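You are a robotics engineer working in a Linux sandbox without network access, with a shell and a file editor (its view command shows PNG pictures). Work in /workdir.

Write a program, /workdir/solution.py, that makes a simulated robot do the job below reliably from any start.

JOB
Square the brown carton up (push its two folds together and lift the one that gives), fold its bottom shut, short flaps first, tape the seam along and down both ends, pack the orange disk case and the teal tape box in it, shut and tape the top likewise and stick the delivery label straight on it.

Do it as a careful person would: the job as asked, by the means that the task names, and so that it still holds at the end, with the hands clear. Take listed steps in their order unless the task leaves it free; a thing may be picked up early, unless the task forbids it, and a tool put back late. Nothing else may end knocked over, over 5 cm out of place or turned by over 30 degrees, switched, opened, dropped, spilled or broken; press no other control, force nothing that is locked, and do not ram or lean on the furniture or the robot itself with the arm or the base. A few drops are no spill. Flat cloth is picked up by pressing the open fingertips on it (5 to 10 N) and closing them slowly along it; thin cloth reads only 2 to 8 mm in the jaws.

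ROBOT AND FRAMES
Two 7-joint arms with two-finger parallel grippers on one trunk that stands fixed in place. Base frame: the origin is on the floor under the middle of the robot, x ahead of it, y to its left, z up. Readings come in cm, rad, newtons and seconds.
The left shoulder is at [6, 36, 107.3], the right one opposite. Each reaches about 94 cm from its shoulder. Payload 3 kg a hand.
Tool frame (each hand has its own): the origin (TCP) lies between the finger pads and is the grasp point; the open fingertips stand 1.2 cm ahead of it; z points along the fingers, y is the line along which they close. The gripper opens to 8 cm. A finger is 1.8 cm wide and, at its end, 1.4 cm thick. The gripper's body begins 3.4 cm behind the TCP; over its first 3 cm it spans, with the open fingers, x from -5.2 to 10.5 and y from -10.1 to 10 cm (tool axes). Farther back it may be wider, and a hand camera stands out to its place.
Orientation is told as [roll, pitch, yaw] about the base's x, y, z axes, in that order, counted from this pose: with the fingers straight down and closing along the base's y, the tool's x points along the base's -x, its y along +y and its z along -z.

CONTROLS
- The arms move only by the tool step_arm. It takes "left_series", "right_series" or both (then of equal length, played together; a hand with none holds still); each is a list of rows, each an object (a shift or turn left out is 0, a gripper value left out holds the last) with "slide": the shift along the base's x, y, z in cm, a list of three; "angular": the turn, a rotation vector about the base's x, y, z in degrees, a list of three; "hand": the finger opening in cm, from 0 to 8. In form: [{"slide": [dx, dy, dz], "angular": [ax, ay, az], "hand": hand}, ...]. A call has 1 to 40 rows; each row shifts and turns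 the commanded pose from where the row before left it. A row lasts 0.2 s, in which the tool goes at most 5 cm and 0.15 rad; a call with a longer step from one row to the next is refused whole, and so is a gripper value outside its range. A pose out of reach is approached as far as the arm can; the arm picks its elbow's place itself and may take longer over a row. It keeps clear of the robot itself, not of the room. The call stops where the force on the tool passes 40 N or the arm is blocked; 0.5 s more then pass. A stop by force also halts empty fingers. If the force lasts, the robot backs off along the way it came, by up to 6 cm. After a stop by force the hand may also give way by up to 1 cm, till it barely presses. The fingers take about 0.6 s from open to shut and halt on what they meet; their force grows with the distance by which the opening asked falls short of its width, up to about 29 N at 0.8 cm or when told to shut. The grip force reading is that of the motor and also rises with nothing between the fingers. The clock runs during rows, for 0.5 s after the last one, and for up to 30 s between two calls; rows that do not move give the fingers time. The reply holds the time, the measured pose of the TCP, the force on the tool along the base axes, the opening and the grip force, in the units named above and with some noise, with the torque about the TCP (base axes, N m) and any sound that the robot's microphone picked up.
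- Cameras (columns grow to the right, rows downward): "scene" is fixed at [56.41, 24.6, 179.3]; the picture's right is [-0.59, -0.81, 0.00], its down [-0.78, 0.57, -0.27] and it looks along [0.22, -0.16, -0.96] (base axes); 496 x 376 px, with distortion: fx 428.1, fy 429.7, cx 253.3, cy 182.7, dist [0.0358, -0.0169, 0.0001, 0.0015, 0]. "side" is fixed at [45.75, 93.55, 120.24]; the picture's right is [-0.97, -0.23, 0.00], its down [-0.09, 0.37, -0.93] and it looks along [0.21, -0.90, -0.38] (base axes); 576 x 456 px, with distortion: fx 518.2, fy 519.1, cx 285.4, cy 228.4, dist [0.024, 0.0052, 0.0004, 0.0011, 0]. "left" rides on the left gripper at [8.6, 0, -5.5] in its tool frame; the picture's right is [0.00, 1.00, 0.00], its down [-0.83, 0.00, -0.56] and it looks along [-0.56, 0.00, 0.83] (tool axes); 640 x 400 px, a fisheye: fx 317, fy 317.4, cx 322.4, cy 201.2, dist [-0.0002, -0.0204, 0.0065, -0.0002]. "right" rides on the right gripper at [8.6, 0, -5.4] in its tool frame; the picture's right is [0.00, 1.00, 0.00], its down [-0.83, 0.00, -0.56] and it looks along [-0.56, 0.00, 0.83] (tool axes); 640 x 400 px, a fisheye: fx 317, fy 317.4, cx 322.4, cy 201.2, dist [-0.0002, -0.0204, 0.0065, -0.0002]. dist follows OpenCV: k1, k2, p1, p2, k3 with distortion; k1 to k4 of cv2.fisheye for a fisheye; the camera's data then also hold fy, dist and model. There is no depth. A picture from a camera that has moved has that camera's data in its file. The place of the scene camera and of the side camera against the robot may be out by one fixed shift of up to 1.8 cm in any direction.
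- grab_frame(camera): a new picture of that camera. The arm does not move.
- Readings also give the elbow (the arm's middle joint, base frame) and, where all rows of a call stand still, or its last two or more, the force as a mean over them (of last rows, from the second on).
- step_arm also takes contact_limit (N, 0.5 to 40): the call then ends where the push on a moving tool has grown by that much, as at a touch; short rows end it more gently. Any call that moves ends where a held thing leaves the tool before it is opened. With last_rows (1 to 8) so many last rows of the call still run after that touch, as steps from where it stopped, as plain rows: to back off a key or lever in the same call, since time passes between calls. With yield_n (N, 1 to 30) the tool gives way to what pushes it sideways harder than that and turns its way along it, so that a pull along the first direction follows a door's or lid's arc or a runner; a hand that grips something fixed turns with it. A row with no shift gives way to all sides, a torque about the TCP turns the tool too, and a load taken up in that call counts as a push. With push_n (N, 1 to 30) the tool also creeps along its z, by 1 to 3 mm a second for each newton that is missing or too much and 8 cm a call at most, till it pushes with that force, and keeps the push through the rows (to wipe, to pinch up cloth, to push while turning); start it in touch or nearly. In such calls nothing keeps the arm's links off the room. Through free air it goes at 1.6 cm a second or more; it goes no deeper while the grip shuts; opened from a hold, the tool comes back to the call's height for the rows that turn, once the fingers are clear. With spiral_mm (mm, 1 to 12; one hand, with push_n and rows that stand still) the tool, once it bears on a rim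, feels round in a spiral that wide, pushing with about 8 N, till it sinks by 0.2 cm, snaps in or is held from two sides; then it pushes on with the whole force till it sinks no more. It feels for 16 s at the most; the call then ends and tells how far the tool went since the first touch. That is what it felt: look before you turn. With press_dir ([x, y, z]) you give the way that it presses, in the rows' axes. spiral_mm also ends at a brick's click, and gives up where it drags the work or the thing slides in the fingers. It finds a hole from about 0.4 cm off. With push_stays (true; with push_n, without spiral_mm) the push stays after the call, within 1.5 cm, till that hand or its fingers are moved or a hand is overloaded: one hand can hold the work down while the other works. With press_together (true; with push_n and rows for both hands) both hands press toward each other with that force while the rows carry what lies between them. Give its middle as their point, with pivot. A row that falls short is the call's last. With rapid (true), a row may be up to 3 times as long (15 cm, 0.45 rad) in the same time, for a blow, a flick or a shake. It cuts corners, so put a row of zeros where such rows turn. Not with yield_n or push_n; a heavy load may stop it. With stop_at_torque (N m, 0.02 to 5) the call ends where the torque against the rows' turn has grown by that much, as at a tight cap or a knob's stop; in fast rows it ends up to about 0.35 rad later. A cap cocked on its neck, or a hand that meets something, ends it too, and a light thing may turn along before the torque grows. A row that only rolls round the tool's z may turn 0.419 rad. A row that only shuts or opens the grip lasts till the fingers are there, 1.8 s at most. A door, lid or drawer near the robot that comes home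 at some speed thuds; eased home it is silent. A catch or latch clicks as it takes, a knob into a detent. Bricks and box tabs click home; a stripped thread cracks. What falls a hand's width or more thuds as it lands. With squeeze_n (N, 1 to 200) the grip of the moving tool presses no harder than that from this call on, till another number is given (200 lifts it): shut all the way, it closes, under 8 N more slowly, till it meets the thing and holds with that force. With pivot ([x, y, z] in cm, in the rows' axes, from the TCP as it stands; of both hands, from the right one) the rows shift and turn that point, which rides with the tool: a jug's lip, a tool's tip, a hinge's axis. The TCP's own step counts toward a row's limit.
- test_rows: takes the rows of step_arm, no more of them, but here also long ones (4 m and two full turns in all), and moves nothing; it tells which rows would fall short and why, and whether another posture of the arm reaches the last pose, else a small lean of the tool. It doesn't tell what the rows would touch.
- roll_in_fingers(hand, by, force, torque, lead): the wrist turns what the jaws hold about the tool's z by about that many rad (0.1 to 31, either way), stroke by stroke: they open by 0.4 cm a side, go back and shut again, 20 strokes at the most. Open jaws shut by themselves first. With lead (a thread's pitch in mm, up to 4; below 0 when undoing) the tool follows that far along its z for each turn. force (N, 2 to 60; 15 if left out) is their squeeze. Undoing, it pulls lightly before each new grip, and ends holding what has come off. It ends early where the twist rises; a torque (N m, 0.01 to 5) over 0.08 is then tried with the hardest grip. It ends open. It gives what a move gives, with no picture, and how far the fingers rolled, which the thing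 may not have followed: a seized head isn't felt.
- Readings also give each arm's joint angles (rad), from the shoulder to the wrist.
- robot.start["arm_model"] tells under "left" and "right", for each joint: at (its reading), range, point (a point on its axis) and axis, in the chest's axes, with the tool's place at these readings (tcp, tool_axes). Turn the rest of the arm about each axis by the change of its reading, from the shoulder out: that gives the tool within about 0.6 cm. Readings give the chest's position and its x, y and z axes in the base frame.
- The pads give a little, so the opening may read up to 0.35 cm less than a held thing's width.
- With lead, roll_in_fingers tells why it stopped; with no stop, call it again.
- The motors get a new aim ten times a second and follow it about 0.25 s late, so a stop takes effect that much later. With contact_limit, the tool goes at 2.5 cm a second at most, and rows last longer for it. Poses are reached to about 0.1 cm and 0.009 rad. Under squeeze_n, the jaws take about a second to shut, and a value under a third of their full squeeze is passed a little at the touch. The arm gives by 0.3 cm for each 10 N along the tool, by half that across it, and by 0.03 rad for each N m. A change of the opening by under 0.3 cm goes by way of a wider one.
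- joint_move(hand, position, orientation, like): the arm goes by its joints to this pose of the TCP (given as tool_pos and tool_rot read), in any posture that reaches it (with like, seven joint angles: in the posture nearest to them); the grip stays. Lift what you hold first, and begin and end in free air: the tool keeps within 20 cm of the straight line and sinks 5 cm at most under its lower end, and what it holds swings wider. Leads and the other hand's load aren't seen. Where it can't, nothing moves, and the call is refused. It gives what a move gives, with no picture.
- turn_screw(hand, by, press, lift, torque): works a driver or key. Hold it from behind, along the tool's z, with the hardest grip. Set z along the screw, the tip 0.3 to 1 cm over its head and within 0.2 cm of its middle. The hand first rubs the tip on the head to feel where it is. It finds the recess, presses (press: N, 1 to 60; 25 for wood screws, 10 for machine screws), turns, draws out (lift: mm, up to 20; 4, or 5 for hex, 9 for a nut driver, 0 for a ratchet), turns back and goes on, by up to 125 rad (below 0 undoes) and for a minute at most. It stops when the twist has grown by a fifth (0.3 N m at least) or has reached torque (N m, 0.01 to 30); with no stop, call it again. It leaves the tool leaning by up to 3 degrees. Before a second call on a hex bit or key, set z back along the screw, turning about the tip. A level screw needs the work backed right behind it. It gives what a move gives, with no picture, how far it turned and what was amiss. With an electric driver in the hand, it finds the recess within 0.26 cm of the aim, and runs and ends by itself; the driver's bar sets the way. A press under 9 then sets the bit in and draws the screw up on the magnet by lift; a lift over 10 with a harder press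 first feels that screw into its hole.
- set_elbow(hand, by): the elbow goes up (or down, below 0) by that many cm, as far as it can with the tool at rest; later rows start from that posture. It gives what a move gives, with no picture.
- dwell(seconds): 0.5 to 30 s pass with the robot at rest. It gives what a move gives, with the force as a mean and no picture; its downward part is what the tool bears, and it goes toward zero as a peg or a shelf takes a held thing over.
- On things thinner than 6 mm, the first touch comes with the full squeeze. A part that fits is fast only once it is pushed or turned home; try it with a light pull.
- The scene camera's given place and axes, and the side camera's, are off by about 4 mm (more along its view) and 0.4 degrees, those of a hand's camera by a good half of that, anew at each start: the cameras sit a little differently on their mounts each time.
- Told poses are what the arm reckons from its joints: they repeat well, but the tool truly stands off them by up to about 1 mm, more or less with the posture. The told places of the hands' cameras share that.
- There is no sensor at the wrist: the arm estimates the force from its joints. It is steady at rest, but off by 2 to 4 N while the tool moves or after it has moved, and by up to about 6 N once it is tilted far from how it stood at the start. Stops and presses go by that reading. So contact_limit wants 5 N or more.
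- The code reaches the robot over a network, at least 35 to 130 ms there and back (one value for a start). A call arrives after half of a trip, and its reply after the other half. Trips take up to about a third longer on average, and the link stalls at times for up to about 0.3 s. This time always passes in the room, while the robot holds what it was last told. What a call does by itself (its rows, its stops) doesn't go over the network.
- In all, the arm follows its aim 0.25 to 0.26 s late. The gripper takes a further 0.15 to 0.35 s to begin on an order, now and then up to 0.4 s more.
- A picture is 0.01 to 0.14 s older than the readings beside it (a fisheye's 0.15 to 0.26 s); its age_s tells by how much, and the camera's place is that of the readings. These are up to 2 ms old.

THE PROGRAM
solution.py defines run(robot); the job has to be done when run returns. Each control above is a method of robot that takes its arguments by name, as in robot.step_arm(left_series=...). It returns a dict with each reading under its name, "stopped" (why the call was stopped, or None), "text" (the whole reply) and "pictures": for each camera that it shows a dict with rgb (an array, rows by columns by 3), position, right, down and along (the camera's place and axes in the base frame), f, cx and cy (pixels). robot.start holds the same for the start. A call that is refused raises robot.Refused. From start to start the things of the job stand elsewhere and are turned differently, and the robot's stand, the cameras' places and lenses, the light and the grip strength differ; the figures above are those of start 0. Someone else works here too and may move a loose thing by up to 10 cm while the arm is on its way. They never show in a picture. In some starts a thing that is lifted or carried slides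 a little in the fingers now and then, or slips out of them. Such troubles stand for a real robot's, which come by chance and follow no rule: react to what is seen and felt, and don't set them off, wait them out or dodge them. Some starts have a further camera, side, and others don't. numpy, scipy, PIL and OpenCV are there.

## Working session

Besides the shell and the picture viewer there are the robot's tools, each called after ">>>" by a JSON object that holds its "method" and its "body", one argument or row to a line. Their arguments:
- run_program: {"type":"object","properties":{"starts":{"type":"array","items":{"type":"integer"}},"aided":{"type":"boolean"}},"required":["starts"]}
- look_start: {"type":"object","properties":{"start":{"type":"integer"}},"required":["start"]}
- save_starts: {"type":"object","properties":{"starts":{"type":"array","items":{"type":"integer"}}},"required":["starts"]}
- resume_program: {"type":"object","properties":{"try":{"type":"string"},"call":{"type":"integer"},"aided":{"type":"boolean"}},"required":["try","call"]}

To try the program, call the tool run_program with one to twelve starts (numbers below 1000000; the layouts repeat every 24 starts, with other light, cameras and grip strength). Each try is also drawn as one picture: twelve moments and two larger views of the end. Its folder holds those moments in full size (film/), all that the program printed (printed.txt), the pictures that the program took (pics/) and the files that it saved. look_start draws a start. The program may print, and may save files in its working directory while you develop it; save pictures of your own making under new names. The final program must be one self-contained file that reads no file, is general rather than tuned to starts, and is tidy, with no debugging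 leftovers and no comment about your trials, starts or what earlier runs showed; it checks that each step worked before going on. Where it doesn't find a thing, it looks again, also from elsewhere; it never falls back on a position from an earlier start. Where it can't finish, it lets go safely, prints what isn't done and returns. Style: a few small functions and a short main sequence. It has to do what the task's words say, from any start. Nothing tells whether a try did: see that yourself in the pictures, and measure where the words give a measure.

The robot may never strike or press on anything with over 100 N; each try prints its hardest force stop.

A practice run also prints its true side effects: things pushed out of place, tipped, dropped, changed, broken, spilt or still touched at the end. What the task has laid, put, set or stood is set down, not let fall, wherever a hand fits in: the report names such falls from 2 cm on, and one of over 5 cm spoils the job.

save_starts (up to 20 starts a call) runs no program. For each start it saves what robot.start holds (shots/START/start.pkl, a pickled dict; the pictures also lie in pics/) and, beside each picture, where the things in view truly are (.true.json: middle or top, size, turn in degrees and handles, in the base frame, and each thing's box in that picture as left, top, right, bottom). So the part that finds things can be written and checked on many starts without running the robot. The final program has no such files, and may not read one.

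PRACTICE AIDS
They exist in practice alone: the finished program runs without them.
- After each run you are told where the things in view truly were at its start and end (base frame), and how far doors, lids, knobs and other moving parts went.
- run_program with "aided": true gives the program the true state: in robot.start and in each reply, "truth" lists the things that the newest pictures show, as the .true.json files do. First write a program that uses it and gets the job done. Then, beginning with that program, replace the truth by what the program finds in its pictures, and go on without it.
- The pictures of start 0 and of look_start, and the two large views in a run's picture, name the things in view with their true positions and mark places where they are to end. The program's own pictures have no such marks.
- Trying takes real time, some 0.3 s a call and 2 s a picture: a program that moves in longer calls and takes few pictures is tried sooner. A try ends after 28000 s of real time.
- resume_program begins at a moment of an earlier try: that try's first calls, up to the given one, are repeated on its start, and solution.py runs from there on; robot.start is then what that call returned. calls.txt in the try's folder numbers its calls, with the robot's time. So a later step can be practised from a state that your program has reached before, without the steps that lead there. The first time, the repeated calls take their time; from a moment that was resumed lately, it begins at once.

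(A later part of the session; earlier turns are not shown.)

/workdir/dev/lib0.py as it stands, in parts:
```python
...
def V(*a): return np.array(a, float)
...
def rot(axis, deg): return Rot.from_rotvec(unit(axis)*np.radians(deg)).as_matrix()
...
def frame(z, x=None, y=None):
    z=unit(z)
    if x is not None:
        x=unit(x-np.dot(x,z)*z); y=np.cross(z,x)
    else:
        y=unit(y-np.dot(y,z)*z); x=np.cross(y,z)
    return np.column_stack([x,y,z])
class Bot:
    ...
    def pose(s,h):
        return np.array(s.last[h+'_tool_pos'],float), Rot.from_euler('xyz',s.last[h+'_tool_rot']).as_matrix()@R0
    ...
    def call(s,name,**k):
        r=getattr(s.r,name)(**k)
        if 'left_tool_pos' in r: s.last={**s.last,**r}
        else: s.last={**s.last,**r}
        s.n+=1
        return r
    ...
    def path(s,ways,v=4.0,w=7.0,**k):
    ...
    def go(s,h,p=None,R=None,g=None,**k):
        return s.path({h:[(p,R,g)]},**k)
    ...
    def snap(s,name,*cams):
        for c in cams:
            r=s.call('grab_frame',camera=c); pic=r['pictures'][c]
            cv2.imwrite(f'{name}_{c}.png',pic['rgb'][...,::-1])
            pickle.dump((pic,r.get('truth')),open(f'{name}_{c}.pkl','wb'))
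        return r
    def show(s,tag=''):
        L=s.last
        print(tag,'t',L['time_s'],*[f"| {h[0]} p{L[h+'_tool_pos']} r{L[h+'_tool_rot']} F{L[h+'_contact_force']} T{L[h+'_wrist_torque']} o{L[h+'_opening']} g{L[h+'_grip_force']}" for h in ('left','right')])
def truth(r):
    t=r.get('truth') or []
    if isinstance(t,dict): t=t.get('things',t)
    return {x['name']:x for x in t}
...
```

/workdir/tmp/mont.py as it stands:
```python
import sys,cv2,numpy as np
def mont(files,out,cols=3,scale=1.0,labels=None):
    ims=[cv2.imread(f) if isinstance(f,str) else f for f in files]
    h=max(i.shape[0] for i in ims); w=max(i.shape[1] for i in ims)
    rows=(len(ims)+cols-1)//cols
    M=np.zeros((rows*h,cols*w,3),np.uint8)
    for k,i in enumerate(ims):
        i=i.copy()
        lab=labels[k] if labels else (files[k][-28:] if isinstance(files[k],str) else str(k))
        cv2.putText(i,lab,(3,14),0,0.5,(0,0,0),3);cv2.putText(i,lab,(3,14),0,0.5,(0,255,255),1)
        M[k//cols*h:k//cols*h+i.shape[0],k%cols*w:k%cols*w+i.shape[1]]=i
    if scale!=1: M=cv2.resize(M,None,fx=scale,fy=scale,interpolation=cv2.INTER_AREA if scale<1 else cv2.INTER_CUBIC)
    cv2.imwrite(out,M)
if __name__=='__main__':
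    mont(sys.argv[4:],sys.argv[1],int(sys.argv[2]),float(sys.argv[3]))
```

>>> {"method": "run_program", "body": {
  "starts": [1],
  "aided": true
}}

```text
start 1: the program ran to its end; ended at 48 s after 25 calls; force stops 0; side effects: none; picture: runs/004_start1/film.png
truly, at the start (base frame, cm): brown carton middle [70.5, 6.5, 75.2], turned -90.0 degrees; orange disk case middle [57.6, 32.0, 76.7], turned -157.0 degrees; brown carton inside top [66.3, 6.5, 82.8], turned -90.0 degrees; teal tape box middle [69.7, 31.3, 76.2], turned 49.0 degrees; delivery label middle [89.5, 27.5, 82.5], turned -90.0 degrees; brown carton back bottom flap middle [61.9, -8.5, 76.1], turned to 0.0 degrees (shut 90.0, open 0.0); brown carton right bottom flap middle [62.3, -11.5, 75.4], turned to -0.0 degrees (shut 90.0, open 0.0); brown carton back wall middle [70.5, -8.5, 76.1], turned to 178.0 degrees (shut 90.0, open 0.0); red tape gun middle [75.4, -28.6, 77.9], turned 2.0 degrees; brown carton back top flap middle [79.1, -8.5, 76.1], turned to 0.0 degrees (shut 90.0, open 0.0); brown carton front bottom flap middle [61.9, 6.5, 75.2], turned to 0.0 degrees (shut 90.0, open 0.0); brown carton left bottom flap middle [62.3, 9.5, 75.8], turned to 0.0 degrees (shut 90.0, open 0.0); brown carton left wall middle [70.5, 9.5, 75.8], turned to 2.0 degrees (shut 90.0, open 0.0); brown carton front top flap middle [79.1, 6.5, 75.2], turned to 0.0 degrees (shut 90.0, open 0.0); brown carton left top flap middle [78.7, 9.5, 75.8], turned to 0.0 degrees (shut 90.0, open 0.0)
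truly, at the end (base frame, cm): brown carton middle [70.5, 6.5, 75.2], turned -90.0 degrees; orange disk case middle [57.6, 32.0, 76.7], turned -157.0 degrees; brown carton inside top [66.3, 6.5, 82.8], turned -90.0 degrees; teal tape box middle [69.7, 31.3, 76.2], turned 49.0 degrees; delivery label middle [89.5, 27.5, 82.5], turned -90.0 degrees; red tape gun middle [75.4, -28.6, 77.9], turned 2.0 degrees; brown carton back top flap middle [79.1, -8.5, 76.1], turned to 0.0 degrees (shut 90.0, open 0.0); brown carton right wall middle [70.5, -11.5, 75.4], turned to 2.0 degrees (shut 90.0, open 0.0); brown carton back wall middle [70.5, -8.5, 76.1], turned to 178.0 degrees (shut 90.0, open 0.0); brown carton right bottom flap middle [62.3, -11.5, 75.4], turned to -0.0 degrees (shut 90.0, open 0.0); carton leaflet middle [109.9, -5.0, 88.3], turned -90.0 degrees; brown carton left bottom flap middle [62.3, 9.5, 75.8], turned to 0.0 degrees (shut 90.0, open 0.0); brown carton back bottom flap middle [61.9, -8.5, 76.1], turned to 0.0 degrees (shut 90.0, open 0.0); brown carton front bottom flap middle [61.9, 6.5, 75.2], turned to 0.0 degrees (shut 90.0, open 0.0); brown carton left wall middle [70.5, 9.5, 75.8], turned to 2.0 degrees (shut 90.0, open 0.0); brown carton front top flap middle [79.1, 6.5, 75.2], turned to 0.0 degrees (shut 90.0, open 0.0)
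truly, parts that move: brown carton back bottom flap turns from 90 (shut) to 0 (open) degrees: 0 at the start, 0 to 0 on the way, 0 at the end; brown carton right bottom flap turns from 90 (shut) to 0 (open) degrees: -0 at the start, -0 to -0 on the way, -0 at the end; brown carton back wall turns from 90 (shut) to 0 (open) degrees: 178 at the start, 178 to 178 on the way, 178 at the end; brown carton back top flap turns from 90 (shut) to 0 (open) degrees: 0 at the start, 0 to 0 on the way, 0 at the end; brown carton front bottom flap turns from 90 (shut) to 0 (open) degrees: 0 at the start, 0 to 0 on the way, 0 at the end; brown carton left bottom flap turns from 90 (shut) to 0 (open) degrees: 0 at the start, 0 to 0 on the way, 0 at the end; brown carton left wall turns from 90 (shut) to 0 (open) degrees: 2 at the start, 2 to 2 on the way, 2 at the end; brown carton front top flap turns from 90 (shut) to 0 (open) degrees: 0 at the start, 0 to 0 on the way, 0 at the end
a t 9.3 | l p[62.01, 22.14, 100.08] r[0.0, 0.0, -0.003] F[-0.3, 0.3, 0.3] T[0.24, -0.11, -0.13] o8.0 g0.1 | r p[61.96, -4.6, 110.05] r[0.005, -0.979, 1.555] F[0.9, 2.6, -0.1] T[0.12, 0.09, 0.14] o8.0 g0.1
b t 30.4 | l p[62.02, 8.65, 110.06] r[0.007, -0.97, -1.574] F[-0.4, -0.6, 3.2] T[0.04, 0.05, -0.01] o8.0 g0.0 | r p[62.03, -17.97, 99.96] r[0.002, 0.002, -0.001] F[-0.8, -0.9, 0.9] T[0.14, -0.07, -0.05] o8.0 g0.0
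gun t 40.0 | l p[54.98, 29.98, 104.89] r[-0.009, 0.007, 0.002] F[1.3, 0.0, -1.5] T[0.16, 0.08, -0.11] o8.0 g0.1 | r p[81.55, -29.03, 95.24] r[-0.037, 0.187, -0.01] F[-0.5, 0.2, 1.1] T[0.03, -0.04, -0.04] o8.0 g0.0
gun t 43.4 | l p[54.98, 29.96, 104.9] r[-0.009, 0.007, 0.002] F[0.7, 0.5, -1.4] T[0.12, 0.07, -0.05] o8.0 g0.0 | r p[87.95, -29.33, 86.86] r[0.024, -0.152, -1.11] F[-0.3, 0.5, -0.2] T[-0.03, -0.04, 0.01] o8.0 g0.1
gun t 47.5 | l p[54.99, 29.96, 104.89] r[-0.009, 0.007, 0.002] F[0.9, 0.7, 0.3] T[-0.04, 0.32, -0.06] o8.0 g0.0 | r p[87.11, -33.48, 87.16] r[-0.06, -0.178, 0.798] F[-0.1, 1.1, -1.5] T[0.06, 0.04, -0.08] o8.0 g0.1
```

```bash
cd /workdir; D=$(ls -d runs/* | tail -1); python3 tmp/mont.py tmp/a.png 2 1.5 $D/h[0-3]_*.png;  python3 tmp/mont.py tmp/b.png 2 1.5 $D/gun?_right.png
```

```text
(no output)
```

View /workdir/tmp/a.png

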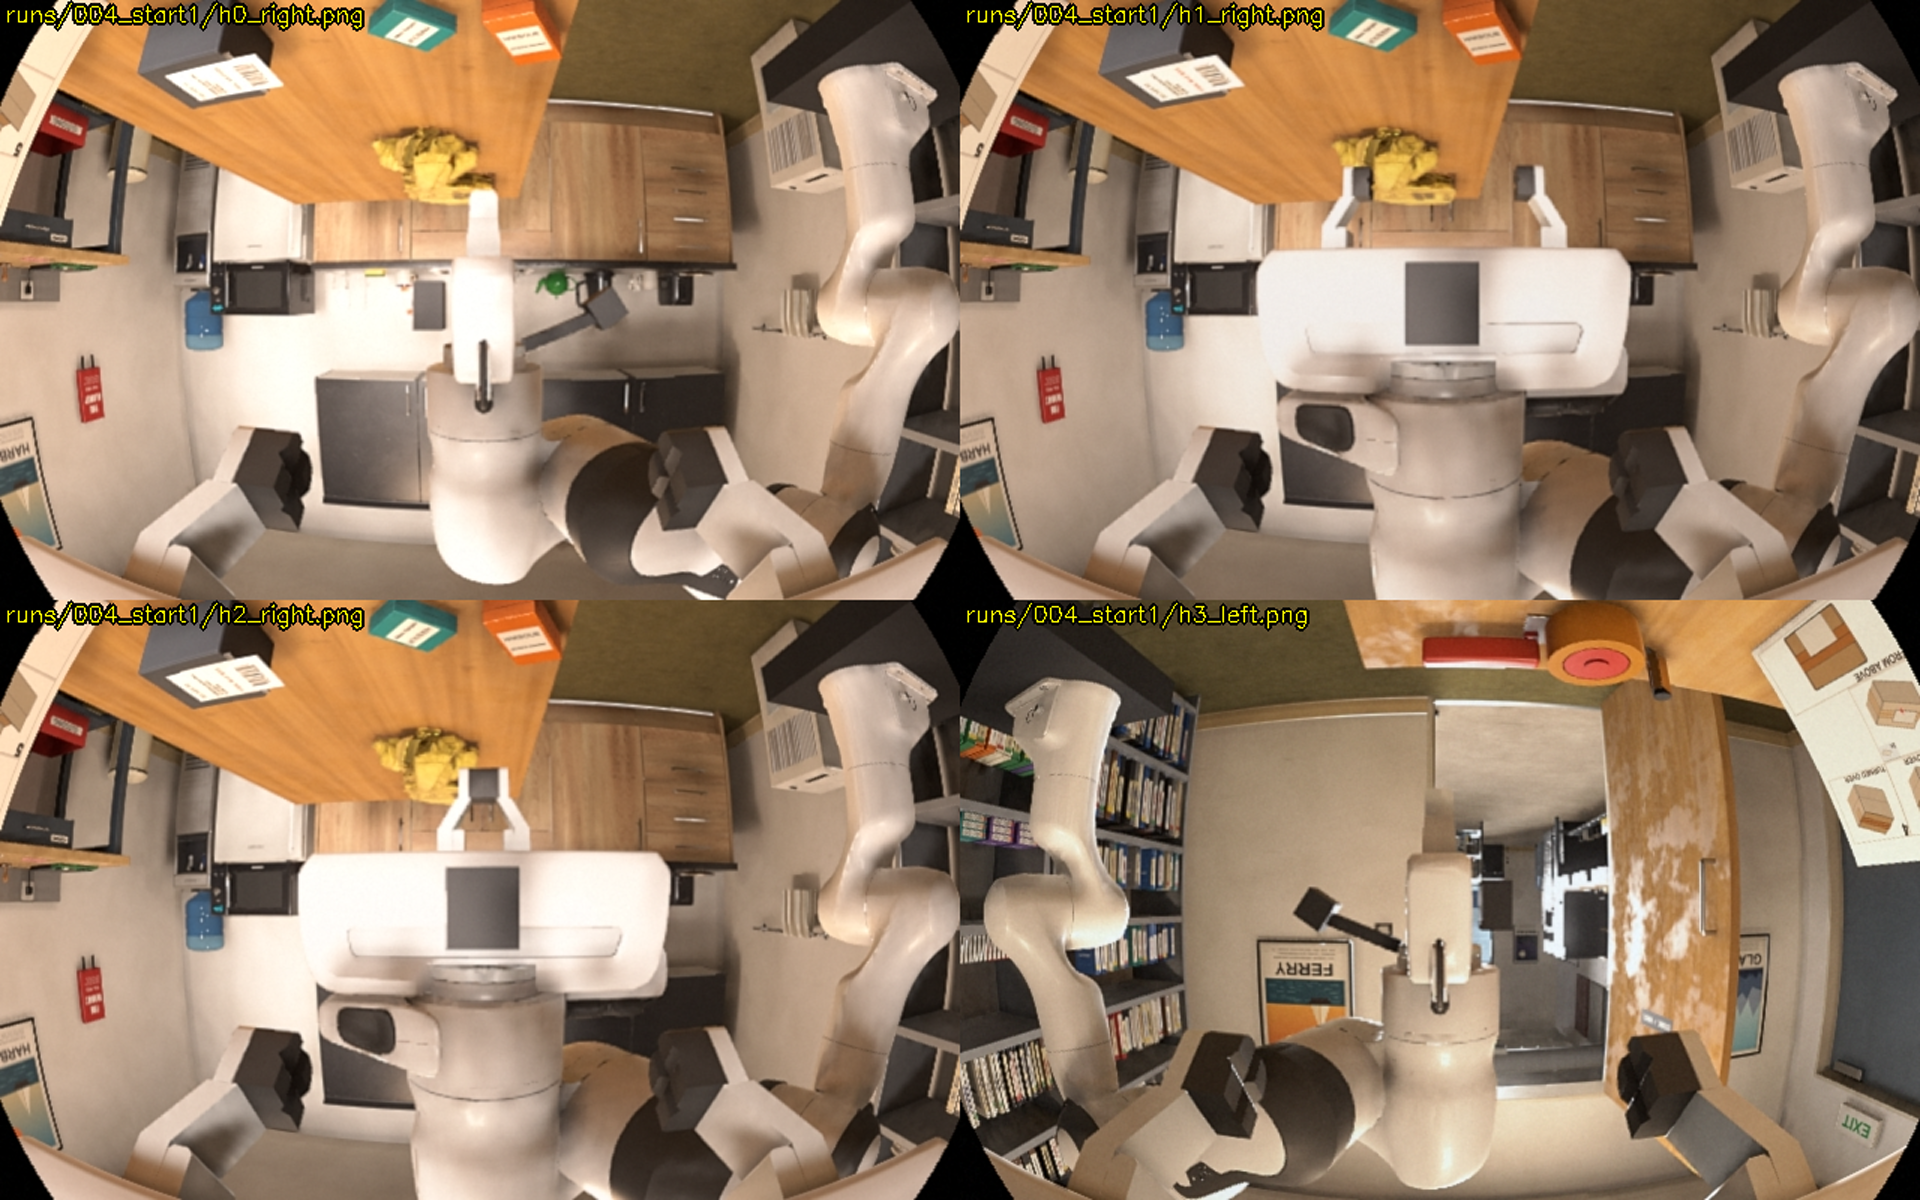

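View /workdir/tmp/b.png

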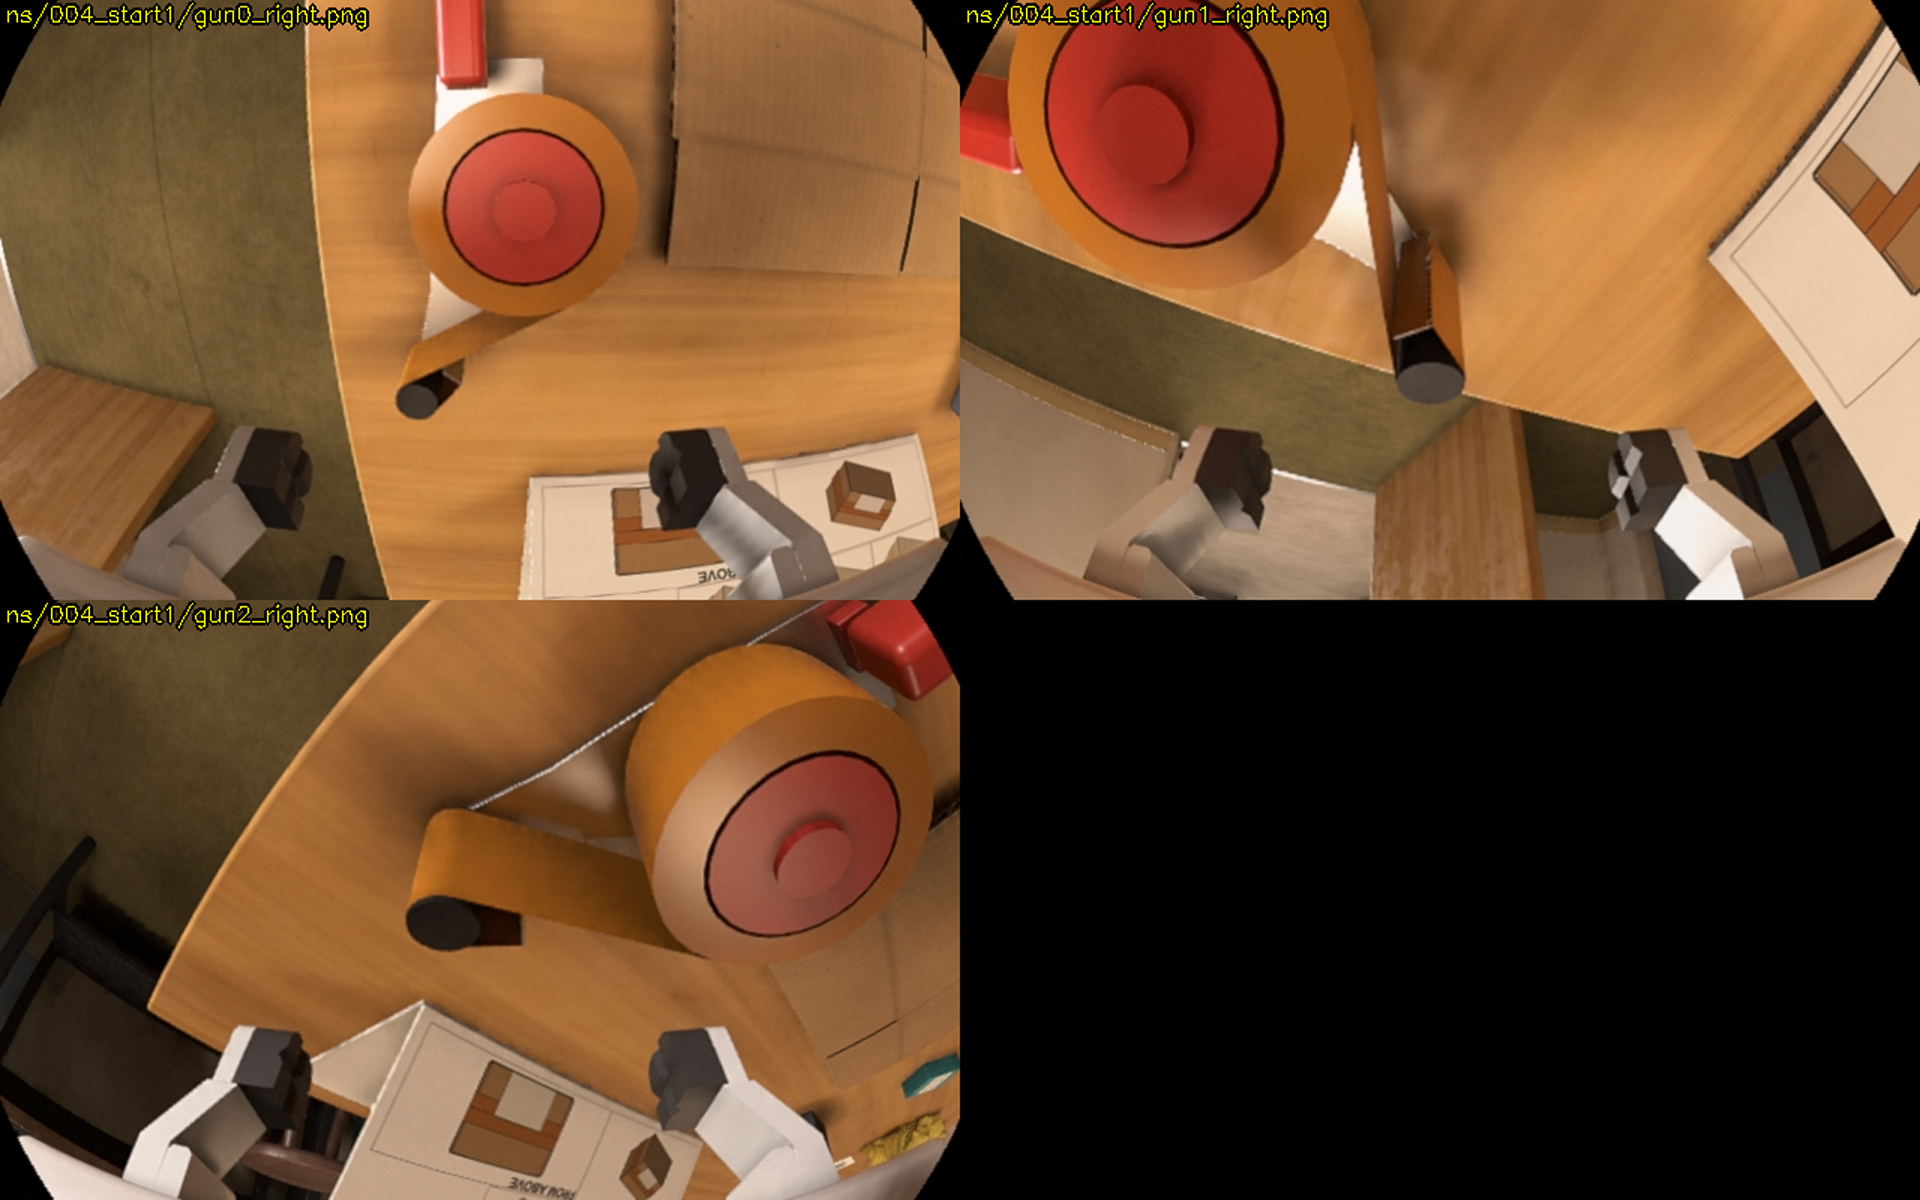

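```bash
cd /workdir; cat >> dev/lib0.py <<'E'
def ang(r,tag=''):
    T=truth(r)
    c=T.get('brown carton',{})
    print(tag,'carton',c.get('centre'),c.get('yaw'),c.get('tilt'),' '.join(f"{''.join(w[0] for w in n.split()[2:]) if 'back' not in n else 'K'+''.join(w[0] for w in n.split()[3:])}={t['now']}" for n,t in T.items() if 'now' in t))
import time
T0=time.time()
E
cat > dev/e3.py <<'E'
def run(robot):
    b=Bot(robot); T=truth(robot.start); c=T['brown carton']
    yaw=c['yaw']; u=rot(Z,yaw)@X; w=np.cross(Z,u)
    A=V(*c['centre'][:2],75)-10.5*u
    Rb=frame(-Z,x=-u)
    RL=rot(w,-20)@Rb; RR=rot(w,-10)@Rb
    print(RL[:,2],RR[:,2])
    def left(th,gap=0):
        t=np.radians(th); cot=1/np.tan(t)
        off=min(0,6.5*cot-2.2,10.7*cot-0.7)
        return A+u*(off-gap)+Z*0.25-RL@V(-0.9,0,1.2)+Z*0.55
    def right(th,gap=0):
        t=np.radians(th)
        P=A+u*(21+15*np.cos(t)+gap)+Z*(0.45+15*np.sin(t))
        q=P-RR@V(0.9,0,0.0 if th>8 else 0.8)
        return q
    b.path({'left':[(left(2,1.5)+Z*12,RL,5),(left(2,1.5),RL,5)],'right':[(right(2,1.2)+Z*12,RR,5),(right(2,1.2),RR,5)]}); b.show('down'); 
    print('real',time.time()-T0)
    b.path({'left':[(left(2,0),RL)],'right':[(right(2,0.1),RR)]},v=0.5); b.show('touch')
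    ang(b.snap('s0','side'))
    for seq in [(6,10,14,18,22),(26,30,35,40,45,50),(55,60,65,70,75,80,85,90),(95,100,105,110,115)]:
        b.path({'left':[(left(t),RL) for t in seq],'right':[(right(t),RR) for t in seq]},v=1.0); b.show(str(seq[-1]))
        print('real',time.time()-T0)
        ang(b.snap(f's{seq[-1]:03d}','side'))
        print('real',time.time()-T0)
    b.path({'left':[(left(115,4),RL),(left(115,6)+Z*20,RL)],'right':[(right(90,2),RR),(right(60,6)+Z*10,RR)]},v=1.5); b.show('off')
    ang(b.snap('s200','side'))
    b.call('dwell',seconds=5)
    print('real',time.time()-T0)
    ang(b.snap('s201','side'))
E
cat dev/lib0.py dev/e3.py > solution.py
```

```text
(no output)
```

>>> {"method": "run_program", "body": {
  "starts": [14],
  "aided": true
}}

```text
start 14: the program ran to its end; ended at 29 s after 15 calls; force stops 0; side effects: none; picture: runs/005_start14/film.png
truly, at the start (base frame, cm): brown carton middle [70.3, -3.3, 75.2], turned -100.0 degrees; orange disk case middle [57.4, 18.0, 76.7], turned -9.0 degrees; brown carton inside top [66.2, -2.5, 82.8], turned -100.0 degrees; teal tape box middle [70.2, 26.7, 76.2], turned 119.0 degrees; delivery label middle [89.5, 17.5, 82.5], turned -90.0 degrees; brown carton back bottom flap middle [59.2, -16.5, 76.1], turned to 0.0 degrees (shut 90.0, open 0.0); brown carton right bottom flap middle [59.0, -19.5, 75.4], turned to -0.0 degrees (shut 90.0, open 0.0); brown carton back wall middle [67.7, -18.0, 76.1], turned to 178.0 degrees (shut 90.0, open 0.0); brown carton right wall middle [67.1, -21.0, 75.4], turned to 2.0 degrees (shut 90.0, open 0.0); brown carton front bottom flap middle [61.8, -1.8, 75.2], turned to 0.0 degrees (shut 90.0, open 0.0); brown carton left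 bottom flap middle [62.7, 1.1, 75.8], turned to 0.0 degrees (shut 90.0, open 0.0); label feeder middle [92.1, 17.5, 78.7], turned -90.0 degrees; brown carton left wall middle [70.9, -0.3, 75.8], turned to 2.0 degrees (shut 90.0, open 0.0); brown carton back top flap middle [76.2, -19.6, 76.1], turned to 0.0 degrees (shut 90.0, open 0.0); brown carton right top flap middle [75.2, -22.5, 75.4], turned to -0.0 degrees (shut 90.0, open 0.0); brown carton left top flap middle [79.0, -1.8, 75.8], turned to 0.0 degrees (shut 90.0, open 0.0)
truly, at the end (base frame, cm): brown carton middle [70.3, -3.3, 75.2], turned -100.0 degrees; orange disk case middle [57.4, 18.0, 76.7], turned -9.0 degrees; brown carton inside top [66.2, -2.5, 82.8], turned -100.0 degrees; teal tape box middle [70.2, 26.7, 76.2], turned 119.0 degrees; delivery label middle [89.5, 17.5, 82.5], turned -90.0 degrees; brown carton right wall middle [67.1, -21.0, 75.4], turned to 2.0 degrees (shut 90.0, open 0.0); brown carton back wall middle [67.7, -18.0, 76.1], turned to 178.0 degrees (shut 90.0, open 0.0); brown carton right bottom flap middle [59.0, -19.5, 75.4], turned to -0.0 degrees (shut 90.0, open 0.0); brown carton right top flap middle [75.2, -22.5, 75.4], turned to -0.0 degrees (shut 90.0, open 0.0); label feeder middle [92.1, 17.5, 78.7], turned -90.0 degrees; brown carton back bottom flap middle [59.2, -16.5, 76.1], turned to 0.0 degrees (shut 90.0, open 0.0); red tape gun middle [75.4, -38.6, 77.9], turned 2.0 degrees; brown carton back top flap middle [76.2, -19.6, 76.1], turned to 0.0 degrees (shut 90.0, open 0.0); brown carton left wall middle [70.9, -0.3, 75.8], turned to 2.0 degrees (shut 90.0, open 0.0); brown carton left bottom flap middle [62.7, 1.1, 75.8], turned to 0.0 degrees (shut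 90.0, open 0.0); brown carton left top flap middle [79.0, -1.8, 75.8], turned to 0.0 degrees (shut 90.0, open 0.0)
truly, parts that move: brown carton back bottom flap turns from 90 (shut) to 0 (open) degrees: 0 at the start, 0 to 0 on the way, 0 at the end; brown carton right bottom flap turns from 90 (shut) to 0 (open) degrees: -0 at the start, -0 to -0 on the way, -0 at the end; brown carton back wall turns from 90 (shut) to 0 (open) degrees: 178 at the start, 178 to 178 on the way, 178 at the end; brown carton right wall turns from 90 (shut) to 0 (open) degrees: 2 at the start, 2 to 2 on the way, 2 at the end; brown carton front bottom flap turns from 90 (shut) to 0 (open) degrees: 0 at the start, 0 to 0 on the way, 0 at the end; brown carton left bottom flap turns from 90 (shut) to 0 (open) degrees: 0 at the start, 0 to 0 on the way, 0 at the end; brown carton left wall turns from 90 (shut) to 0 (open) degrees: 2 at the start, 2 to 2 on the way, 2 at the end; brown carton back top flap turns from 90 (shut) to 0 (open) degrees: 0 at the start, 0 to 0 on the way, 0 at the end
.745] F[-0.8, -1.3, 0.6] T[0.26, -0.07, 0.11] o5.0 g0.0 | r p[65.61, -30.4, 77.09] r[-0.002, -0.175, -1.747] F[-1.5, 1.2, 0.6] T[0.01, -0.08, 0.03] o5.0 g0.1
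real 7.51340126991272
touch t 5.5 | l p[72.36, 8.35, 76.49] r[0.0, -0.347, -1.744] F[-0.5, -0.1, 0.5] T[0.0, 0.0, 0.05] o5.0 g0.1 | r p[65.67, -29.17, 76.83] r[-0.002, -0.175, -1.746] F[0.4, 1.4, -0.7] T[0.03, -0.07, -0.11] o5.0 g0.0
 carton [70.3, -3.3, 75.2] -100.0 0 rw=2.0 lw=2.0 Kw=178.0 rbf=-0.0 rtf=-0.0 lbf=0.0 ltf=0.0 Kbf=0.0 Ktf=0.0 fbf=0.0 ftf=0.0
22 t 8.1 | l p[72.31, 8.22, 76.62] r[0.0, -0.347, -1.744] F[-1.1, -1.1, 0.0] T[0.11, -0.08, 0.21] o5.0 g0.1 | r p[65.94, -28.23, 81.21] r[0.007, -0.175, -1.747] F[0.3, 1.0, 0.0] T[-0.01, -0.01, -0.26] o5.0 g0.2
real 15.915847063064575
 carton [70.3, -3.3, 75.2] -100.0 0 lw=2.0 rw=2.0 Kw=178.0 lbf=0.0 ltf=0.0 rtf=-0.0 rbf=-0.0 Ktf=0.0 Kbf=0.0 fbf=0.0 ftf=0.0
real 17.46465015411377
50 t 11.3 | l p[72.35, 8.33, 76.65] r[0.0, -0.356, -1.744] F[-1.6, -0.7, 0.8] T[0.22, -0.2, 0.19] o5.0 g0.0 | r p[66.69, -23.94, 87.12] r[-0.001, -0.176, -1.744] F[0.3, 0.7, -0.4] T[0.04, 0.02, -0.13] o5.0 g0.1
real 20.40132427215576
 carton [70.3, -3.3, 75.2] -100.0 0 lw=2.0 rw=2.0 lbf=0.0 ltf=0.0 Kw=178.0 rtf=-0.0 rbf=-0.0 fbf=0.0 ftf=0.0 Ktf=0.0 Kbf=0.0
real 22.552748680114746
90 t 15.3 | l p[72.7, 10.41, 76.55] r[0.0, -0.347, -1.743] F[-1.9, -0.5, 0.7] T[0.09, -0.1, 0.08] o5.0 g0.1 | r p[68.24, -14.54, 90.51] r[-0.003, -0.176, -1.745] F[-0.3, 1.4, -0.4] T[-0.11, -0.06, -0.07] o5.0 g0.0
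real 27.60988998413086
 carton [70.3, -3.3, 75.2] -100.0 0 lw=2.0 lbf=0.0 ltf=0.0 Kw=178.0 fbf=0.0 rw=2.0 ftf=0.0 Kbf=0.0 Ktf=0.0 rbf=-0.0 rtf=-0.0
real 29.245159149169922
115 t 18.2 | l p[73.34, 13.87, 76.65] r[0.0, -0.348, -1.754] F[-1.0, -0.4, -1.2] T[0.17, -0.1, -0.01] o5.0 g0.0 | r p[69.45, -8.25, 89.27] r[0.005, -0.166, -1.745] F[0.7, 0.5, -0.4] T[0.11, 0.02, -0.1] o5.0 g0.0
real 32.83542060852051
 carton [70.3, -3.3, 75.2] -100.0 0 lw=2.0 Kw=178.0 lbf=0.0 ltf=0.0 fbf=0.0 ftf=0.0 Kbf=0.0 Ktf=0.0 rw=2.0 rbf=-0.0
real 35.3074734210968
off t 23.0 | l p[74.25, 19.81, 96.59] r[-0.002, -0.346, -1.745] F[-1.2, -1.2, 0.8] T[0.13, -0.21, 0.07] o5.0 g0.1 | r p[65.9, -27.85, 98.57] r[-0.002, -0.174, -1.742] F[-0.5, 1.3, -0.6] T[0.12, 0.05, -0.03] o5.0 g0.1
 carton [70.3, -3.3, 75.2] -100.0 0 rw=2.0 Kw=178.0 rbf=-0.0 rtf=-0.0 Kbf=0.0 Ktf=0.0 lw=2.0 lbf=0.0 ltf=0.0
real 56.64670252799988
 carton [70.3, -3.3, 75.2] -100.0 0 rw=2.0 Kw=178.0 rbf=-0.0 rtf=-0.0 Kbf=0.0 Ktf=0.0 lw=2.0 lbf=0.0 ltf=0.0
```

```bash
cd /workdir; D=$(ls -d runs/* | tail -1); cat $D/printed.txt; python3 tmp/mont.py tmp/a.png 3 1.0 $D/s*_side.png
```

```text
[-0.05939117 -0.33682409 -0.93969262] [-0.03015369 -0.17101007 -0.98480775]
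down t 4.2 | l p[72.6, 9.66, 76.71] r[0.0, -0.349, -1.745] F[-0.8, -1.3, 0.6] T[0.26, -0.07, 0.11] o5.0 g0.0 | r p[65.61, -30.4, 77.09] r[-0.002, -0.175, -1.747] F[-1.5, 1.2, 0.6] T[0.01, -0.08, 0.03] o5.0 g0.1
real 7.51340126991272
touch t 5.5 | l p[72.36, 8.35, 76.49] r[0.0, -0.347, -1.744] F[-0.5, -0.1, 0.5] T[0.0, 0.0, 0.05] o5.0 g0.1 | r p[65.67, -29.17, 76.83] r[-0.002, -0.175, -1.746] F[0.4, 1.4, -0.7] T[0.03, -0.07, -0.11] o5.0 g0.0
 carton [70.3, -3.3, 75.2] -100.0 0 rw=2.0 lw=2.0 Kw=178.0 rbf=-0.0 rtf=-0.0 lbf=0.0 ltf=0.0 Kbf=0.0 Ktf=0.0 fbf=0.0 ftf=0.0
22 t 8.1 | l p[72.31, 8.22, 76.62] r[0.0, -0.347, -1.744] F[-1.1, -1.1, 0.0] T[0.11, -0.08, 0.21] o5.0 g0.1 | r p[65.94, -28.23, 81.21] r[0.007, -0.175, -1.747] F[0.3, 1.0, 0.0] T[-0.01, -0.01, -0.26] o5.0 g0.2
real 15.915847063064575
 carton [70.3, -3.3, 75.2] -100.0 0 lw=2.0 rw=2.0 Kw=178.0 lbf=0.0 ltf=0.0 rtf=-0.0 rbf=-0.0 Ktf=0.0 Kbf=0.0 fbf=0.0 ftf=0.0
real 17.46465015411377
50 t 11.3 | l p[72.35, 8.33, 76.65] r[0.0, -0.356, -1.744] F[-1.6, -0.7, 0.8] T[0.22, -0.2, 0.19] o5.0 g0.0 | r p[66.69, -23.94, 87.12] r[-0.001, -0.176, -1.744] F[0.3, 0.7, -0.4] T[0.04, 0.02, -0.13] o5.0 g0.1
real 20.40132427215576
 carton [70.3, -3.3, 75.2] -100.0 0 lw=2.0 rw=2.0 lbf=0.0 ltf=0.0 Kw=178.0 rtf=-0.0 rbf=-0.0 fbf=0.0 ftf=0.0 Ktf=0.0 Kbf=0.0
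real 22.552748680114746
90 t 15.3 | l p[72.7, 10.41, 76.55] r[0.0, -0.347, -1.743] F[-1.9, -0.5, 0.7] T[0.09, -0.1, 0.08] o5.0 g0.1 | r p[68.24, -14.54, 90.51] r[-0.003, -0.176, -1.745] F[-0.3, 1.4, -0.4] T[-0.11, -0.06, -0.07] o5.0 g0.0
real 27.60988998413086
 carton [70.3, -3.3, 75.2] -100.0 0 lw=2.0 lbf=0.0 ltf=0.0 Kw=178.0 fbf=0.0 rw=2.0 ftf=0.0 Kbf=0.0 Ktf=0.0 rbf=-0.0 rtf=-0.0
real 29.245159149169922
115 t 18.2 | l p[73.34, 13.87, 76.65] r[0.0, -0.348, -1.754] F[-1.0, -0.4, -1.2] T[0.17, -0.1, -0.01] o5.0 g0.0 | r p[69.45, -8.25, 89.27] r[0.005, -0.166, -1.745] F[0.7, 0.5, -0.4] T[0.11, 0.02, -0.1] o5.0 g0.0
real 32.83542060852051
 carton [70.3, -3.3, 75.2] -100.0 0 lw=2.0 Kw=178.0 lbf=0.0 ltf=0.0 fbf=0.0 ftf=0.0 Kbf=0.0 Ktf=0.0 rw=2.0 rbf=-0.0
real 35.3074734210968
off t 23.0 | l p[74.25, 19.81, 96.59] r[-0.002, -0.346, -1.745] F[-1.2, -1.2, 0.8] T[0.13, -0.21, 0.07] o5.0 g0.1 | r p[65.9, -27.85, 98.57] r[-0.002, -0.174, -1.742] F[-0.5, 1.3, -0.6] T[0.12, 0.05, -0.03] o5.0 g0.1
 carton [70.3, -3.3, 75.2] -100.0 0 rw=2.0 Kw=178.0 rbf=-0.0 rtf=-0.0 Kbf=0.0 Ktf=0.0 lw=2.0 lbf=0.0 ltf=0.0
real 56.64670252799988
 carton [70.3, -3.3, 75.2] -100.0 0 rw=2.0 Kw=178.0 rbf=-0.0 rtf=-0.0 Kbf=0.0 Ktf=0.0 lw=2.0 lbf=0.0 ltf=0.0
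```

View /workdir/tmp/a.png

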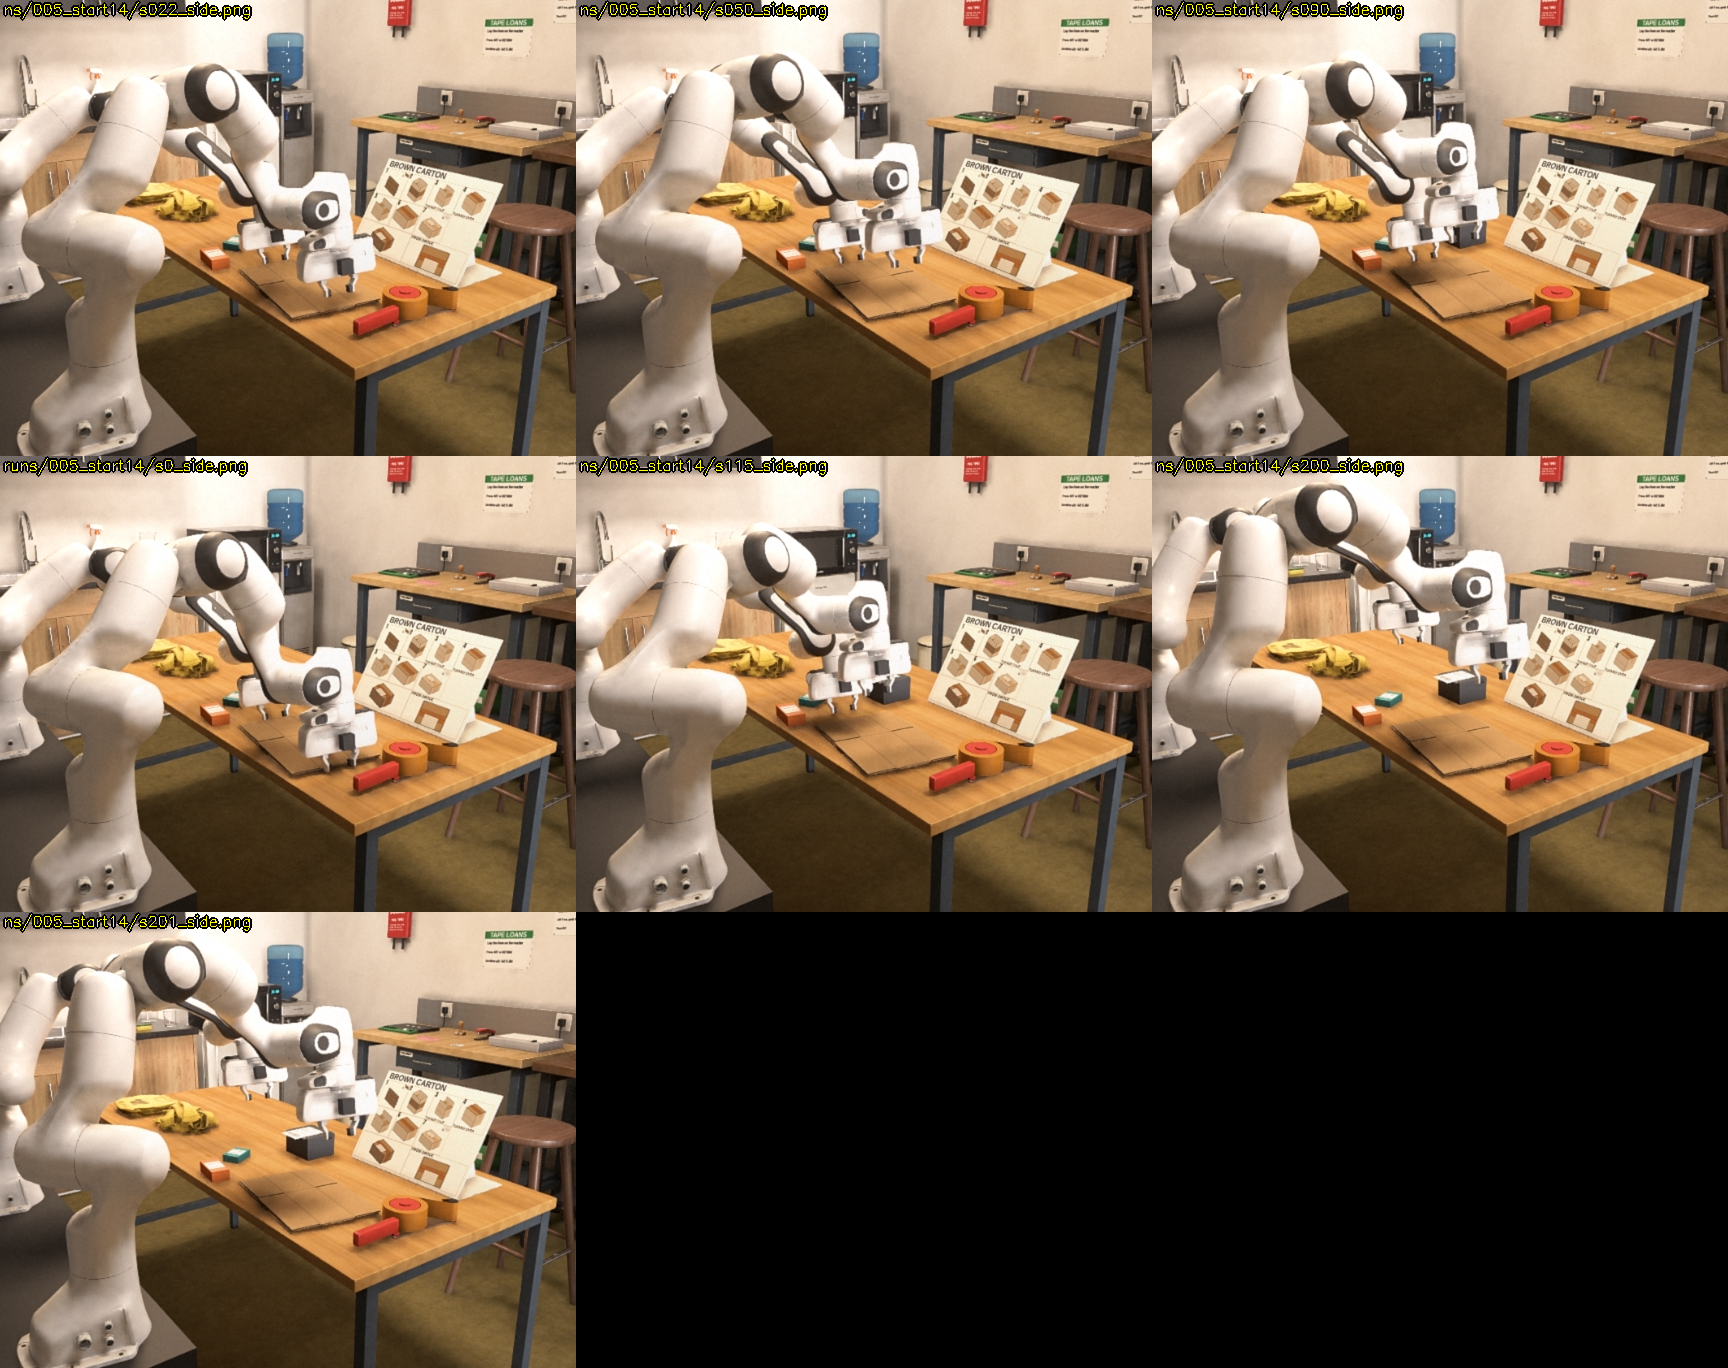

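```bash
cd /workdir; cat > dev/e3.py <<'E'
def run(robot):
    b=Bot(robot); c={'centre':[70.3,-3.3],'yaw':-100}
    yaw=c['yaw']; u=rot(Z,yaw)@X; w=np.cross(Z,u)
    A=V(*c['centre'][:2],75)-10.5*u
    Rb=frame(-Z,x=-u)
    RL=rot(w,-20)@Rb; RR=rot(w,-10)@Rb
    def left(th,gap=0):
        t=np.radians(th); cot=1/np.tan(t)
        off=min(0,6.5*cot-2.2,10.7*cot-0.7)
        return A+u*(off-gap)+Z*0.25-RL@V(-0.9,0,1.2)+Z*0.45
    def right(th,gap=0):
        t=np.radians(th)
        P=A+u*(21+15*np.cos(t)+gap)+Z*(0.45+15*np.sin(t))
        q=P-RR@V(0.9,0,0.4)
        return q
    b.path({'left':[(left(2,-0.3),RL)],'right':[(right(2,0.3),RR)]},v=0.5); b.show('touch')
    r=b.go('right',right(2,-1.5),RR,v=0.1,contact_limit=8); b.show('touch')
    g=np.dot(b.pose('right')[0]-right(2),u); print('gap',g)
    b.call('dwell',seconds=0.5); b.show('dw')
    b.call('step_arm',right_series=[{}]*2); b.show('still')
    for seq in [(4,7,10),(14,18,22),(26,30,35,40,45,50),(55,60,65,70,75,80,85,90),(95,100,105,110,115)]:
        b.path({'left':[(left(t,-0.3),RL) for t in seq],'right':[(right(t,g-0.1),RR) for t in seq]},v=1.0); b.show(str(seq[-1]))
        ang(b.snap(f's{seq[-1]:03d}','side'))
    b.path({'left':[(left(115,4),RL),(left(115,6)+Z*20,RL)],'right':[(right(90,2),RR),(right(60,6)+Z*10,RR)]},v=1.5); b.show('off')
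    ang(b.snap('s200','side'))
    b.call('dwell',seconds=5)
    ang(b.snap('s201','side'))
E
cat dev/lib0.py dev/e3.py > solution.py
```

```text
(no output)
```

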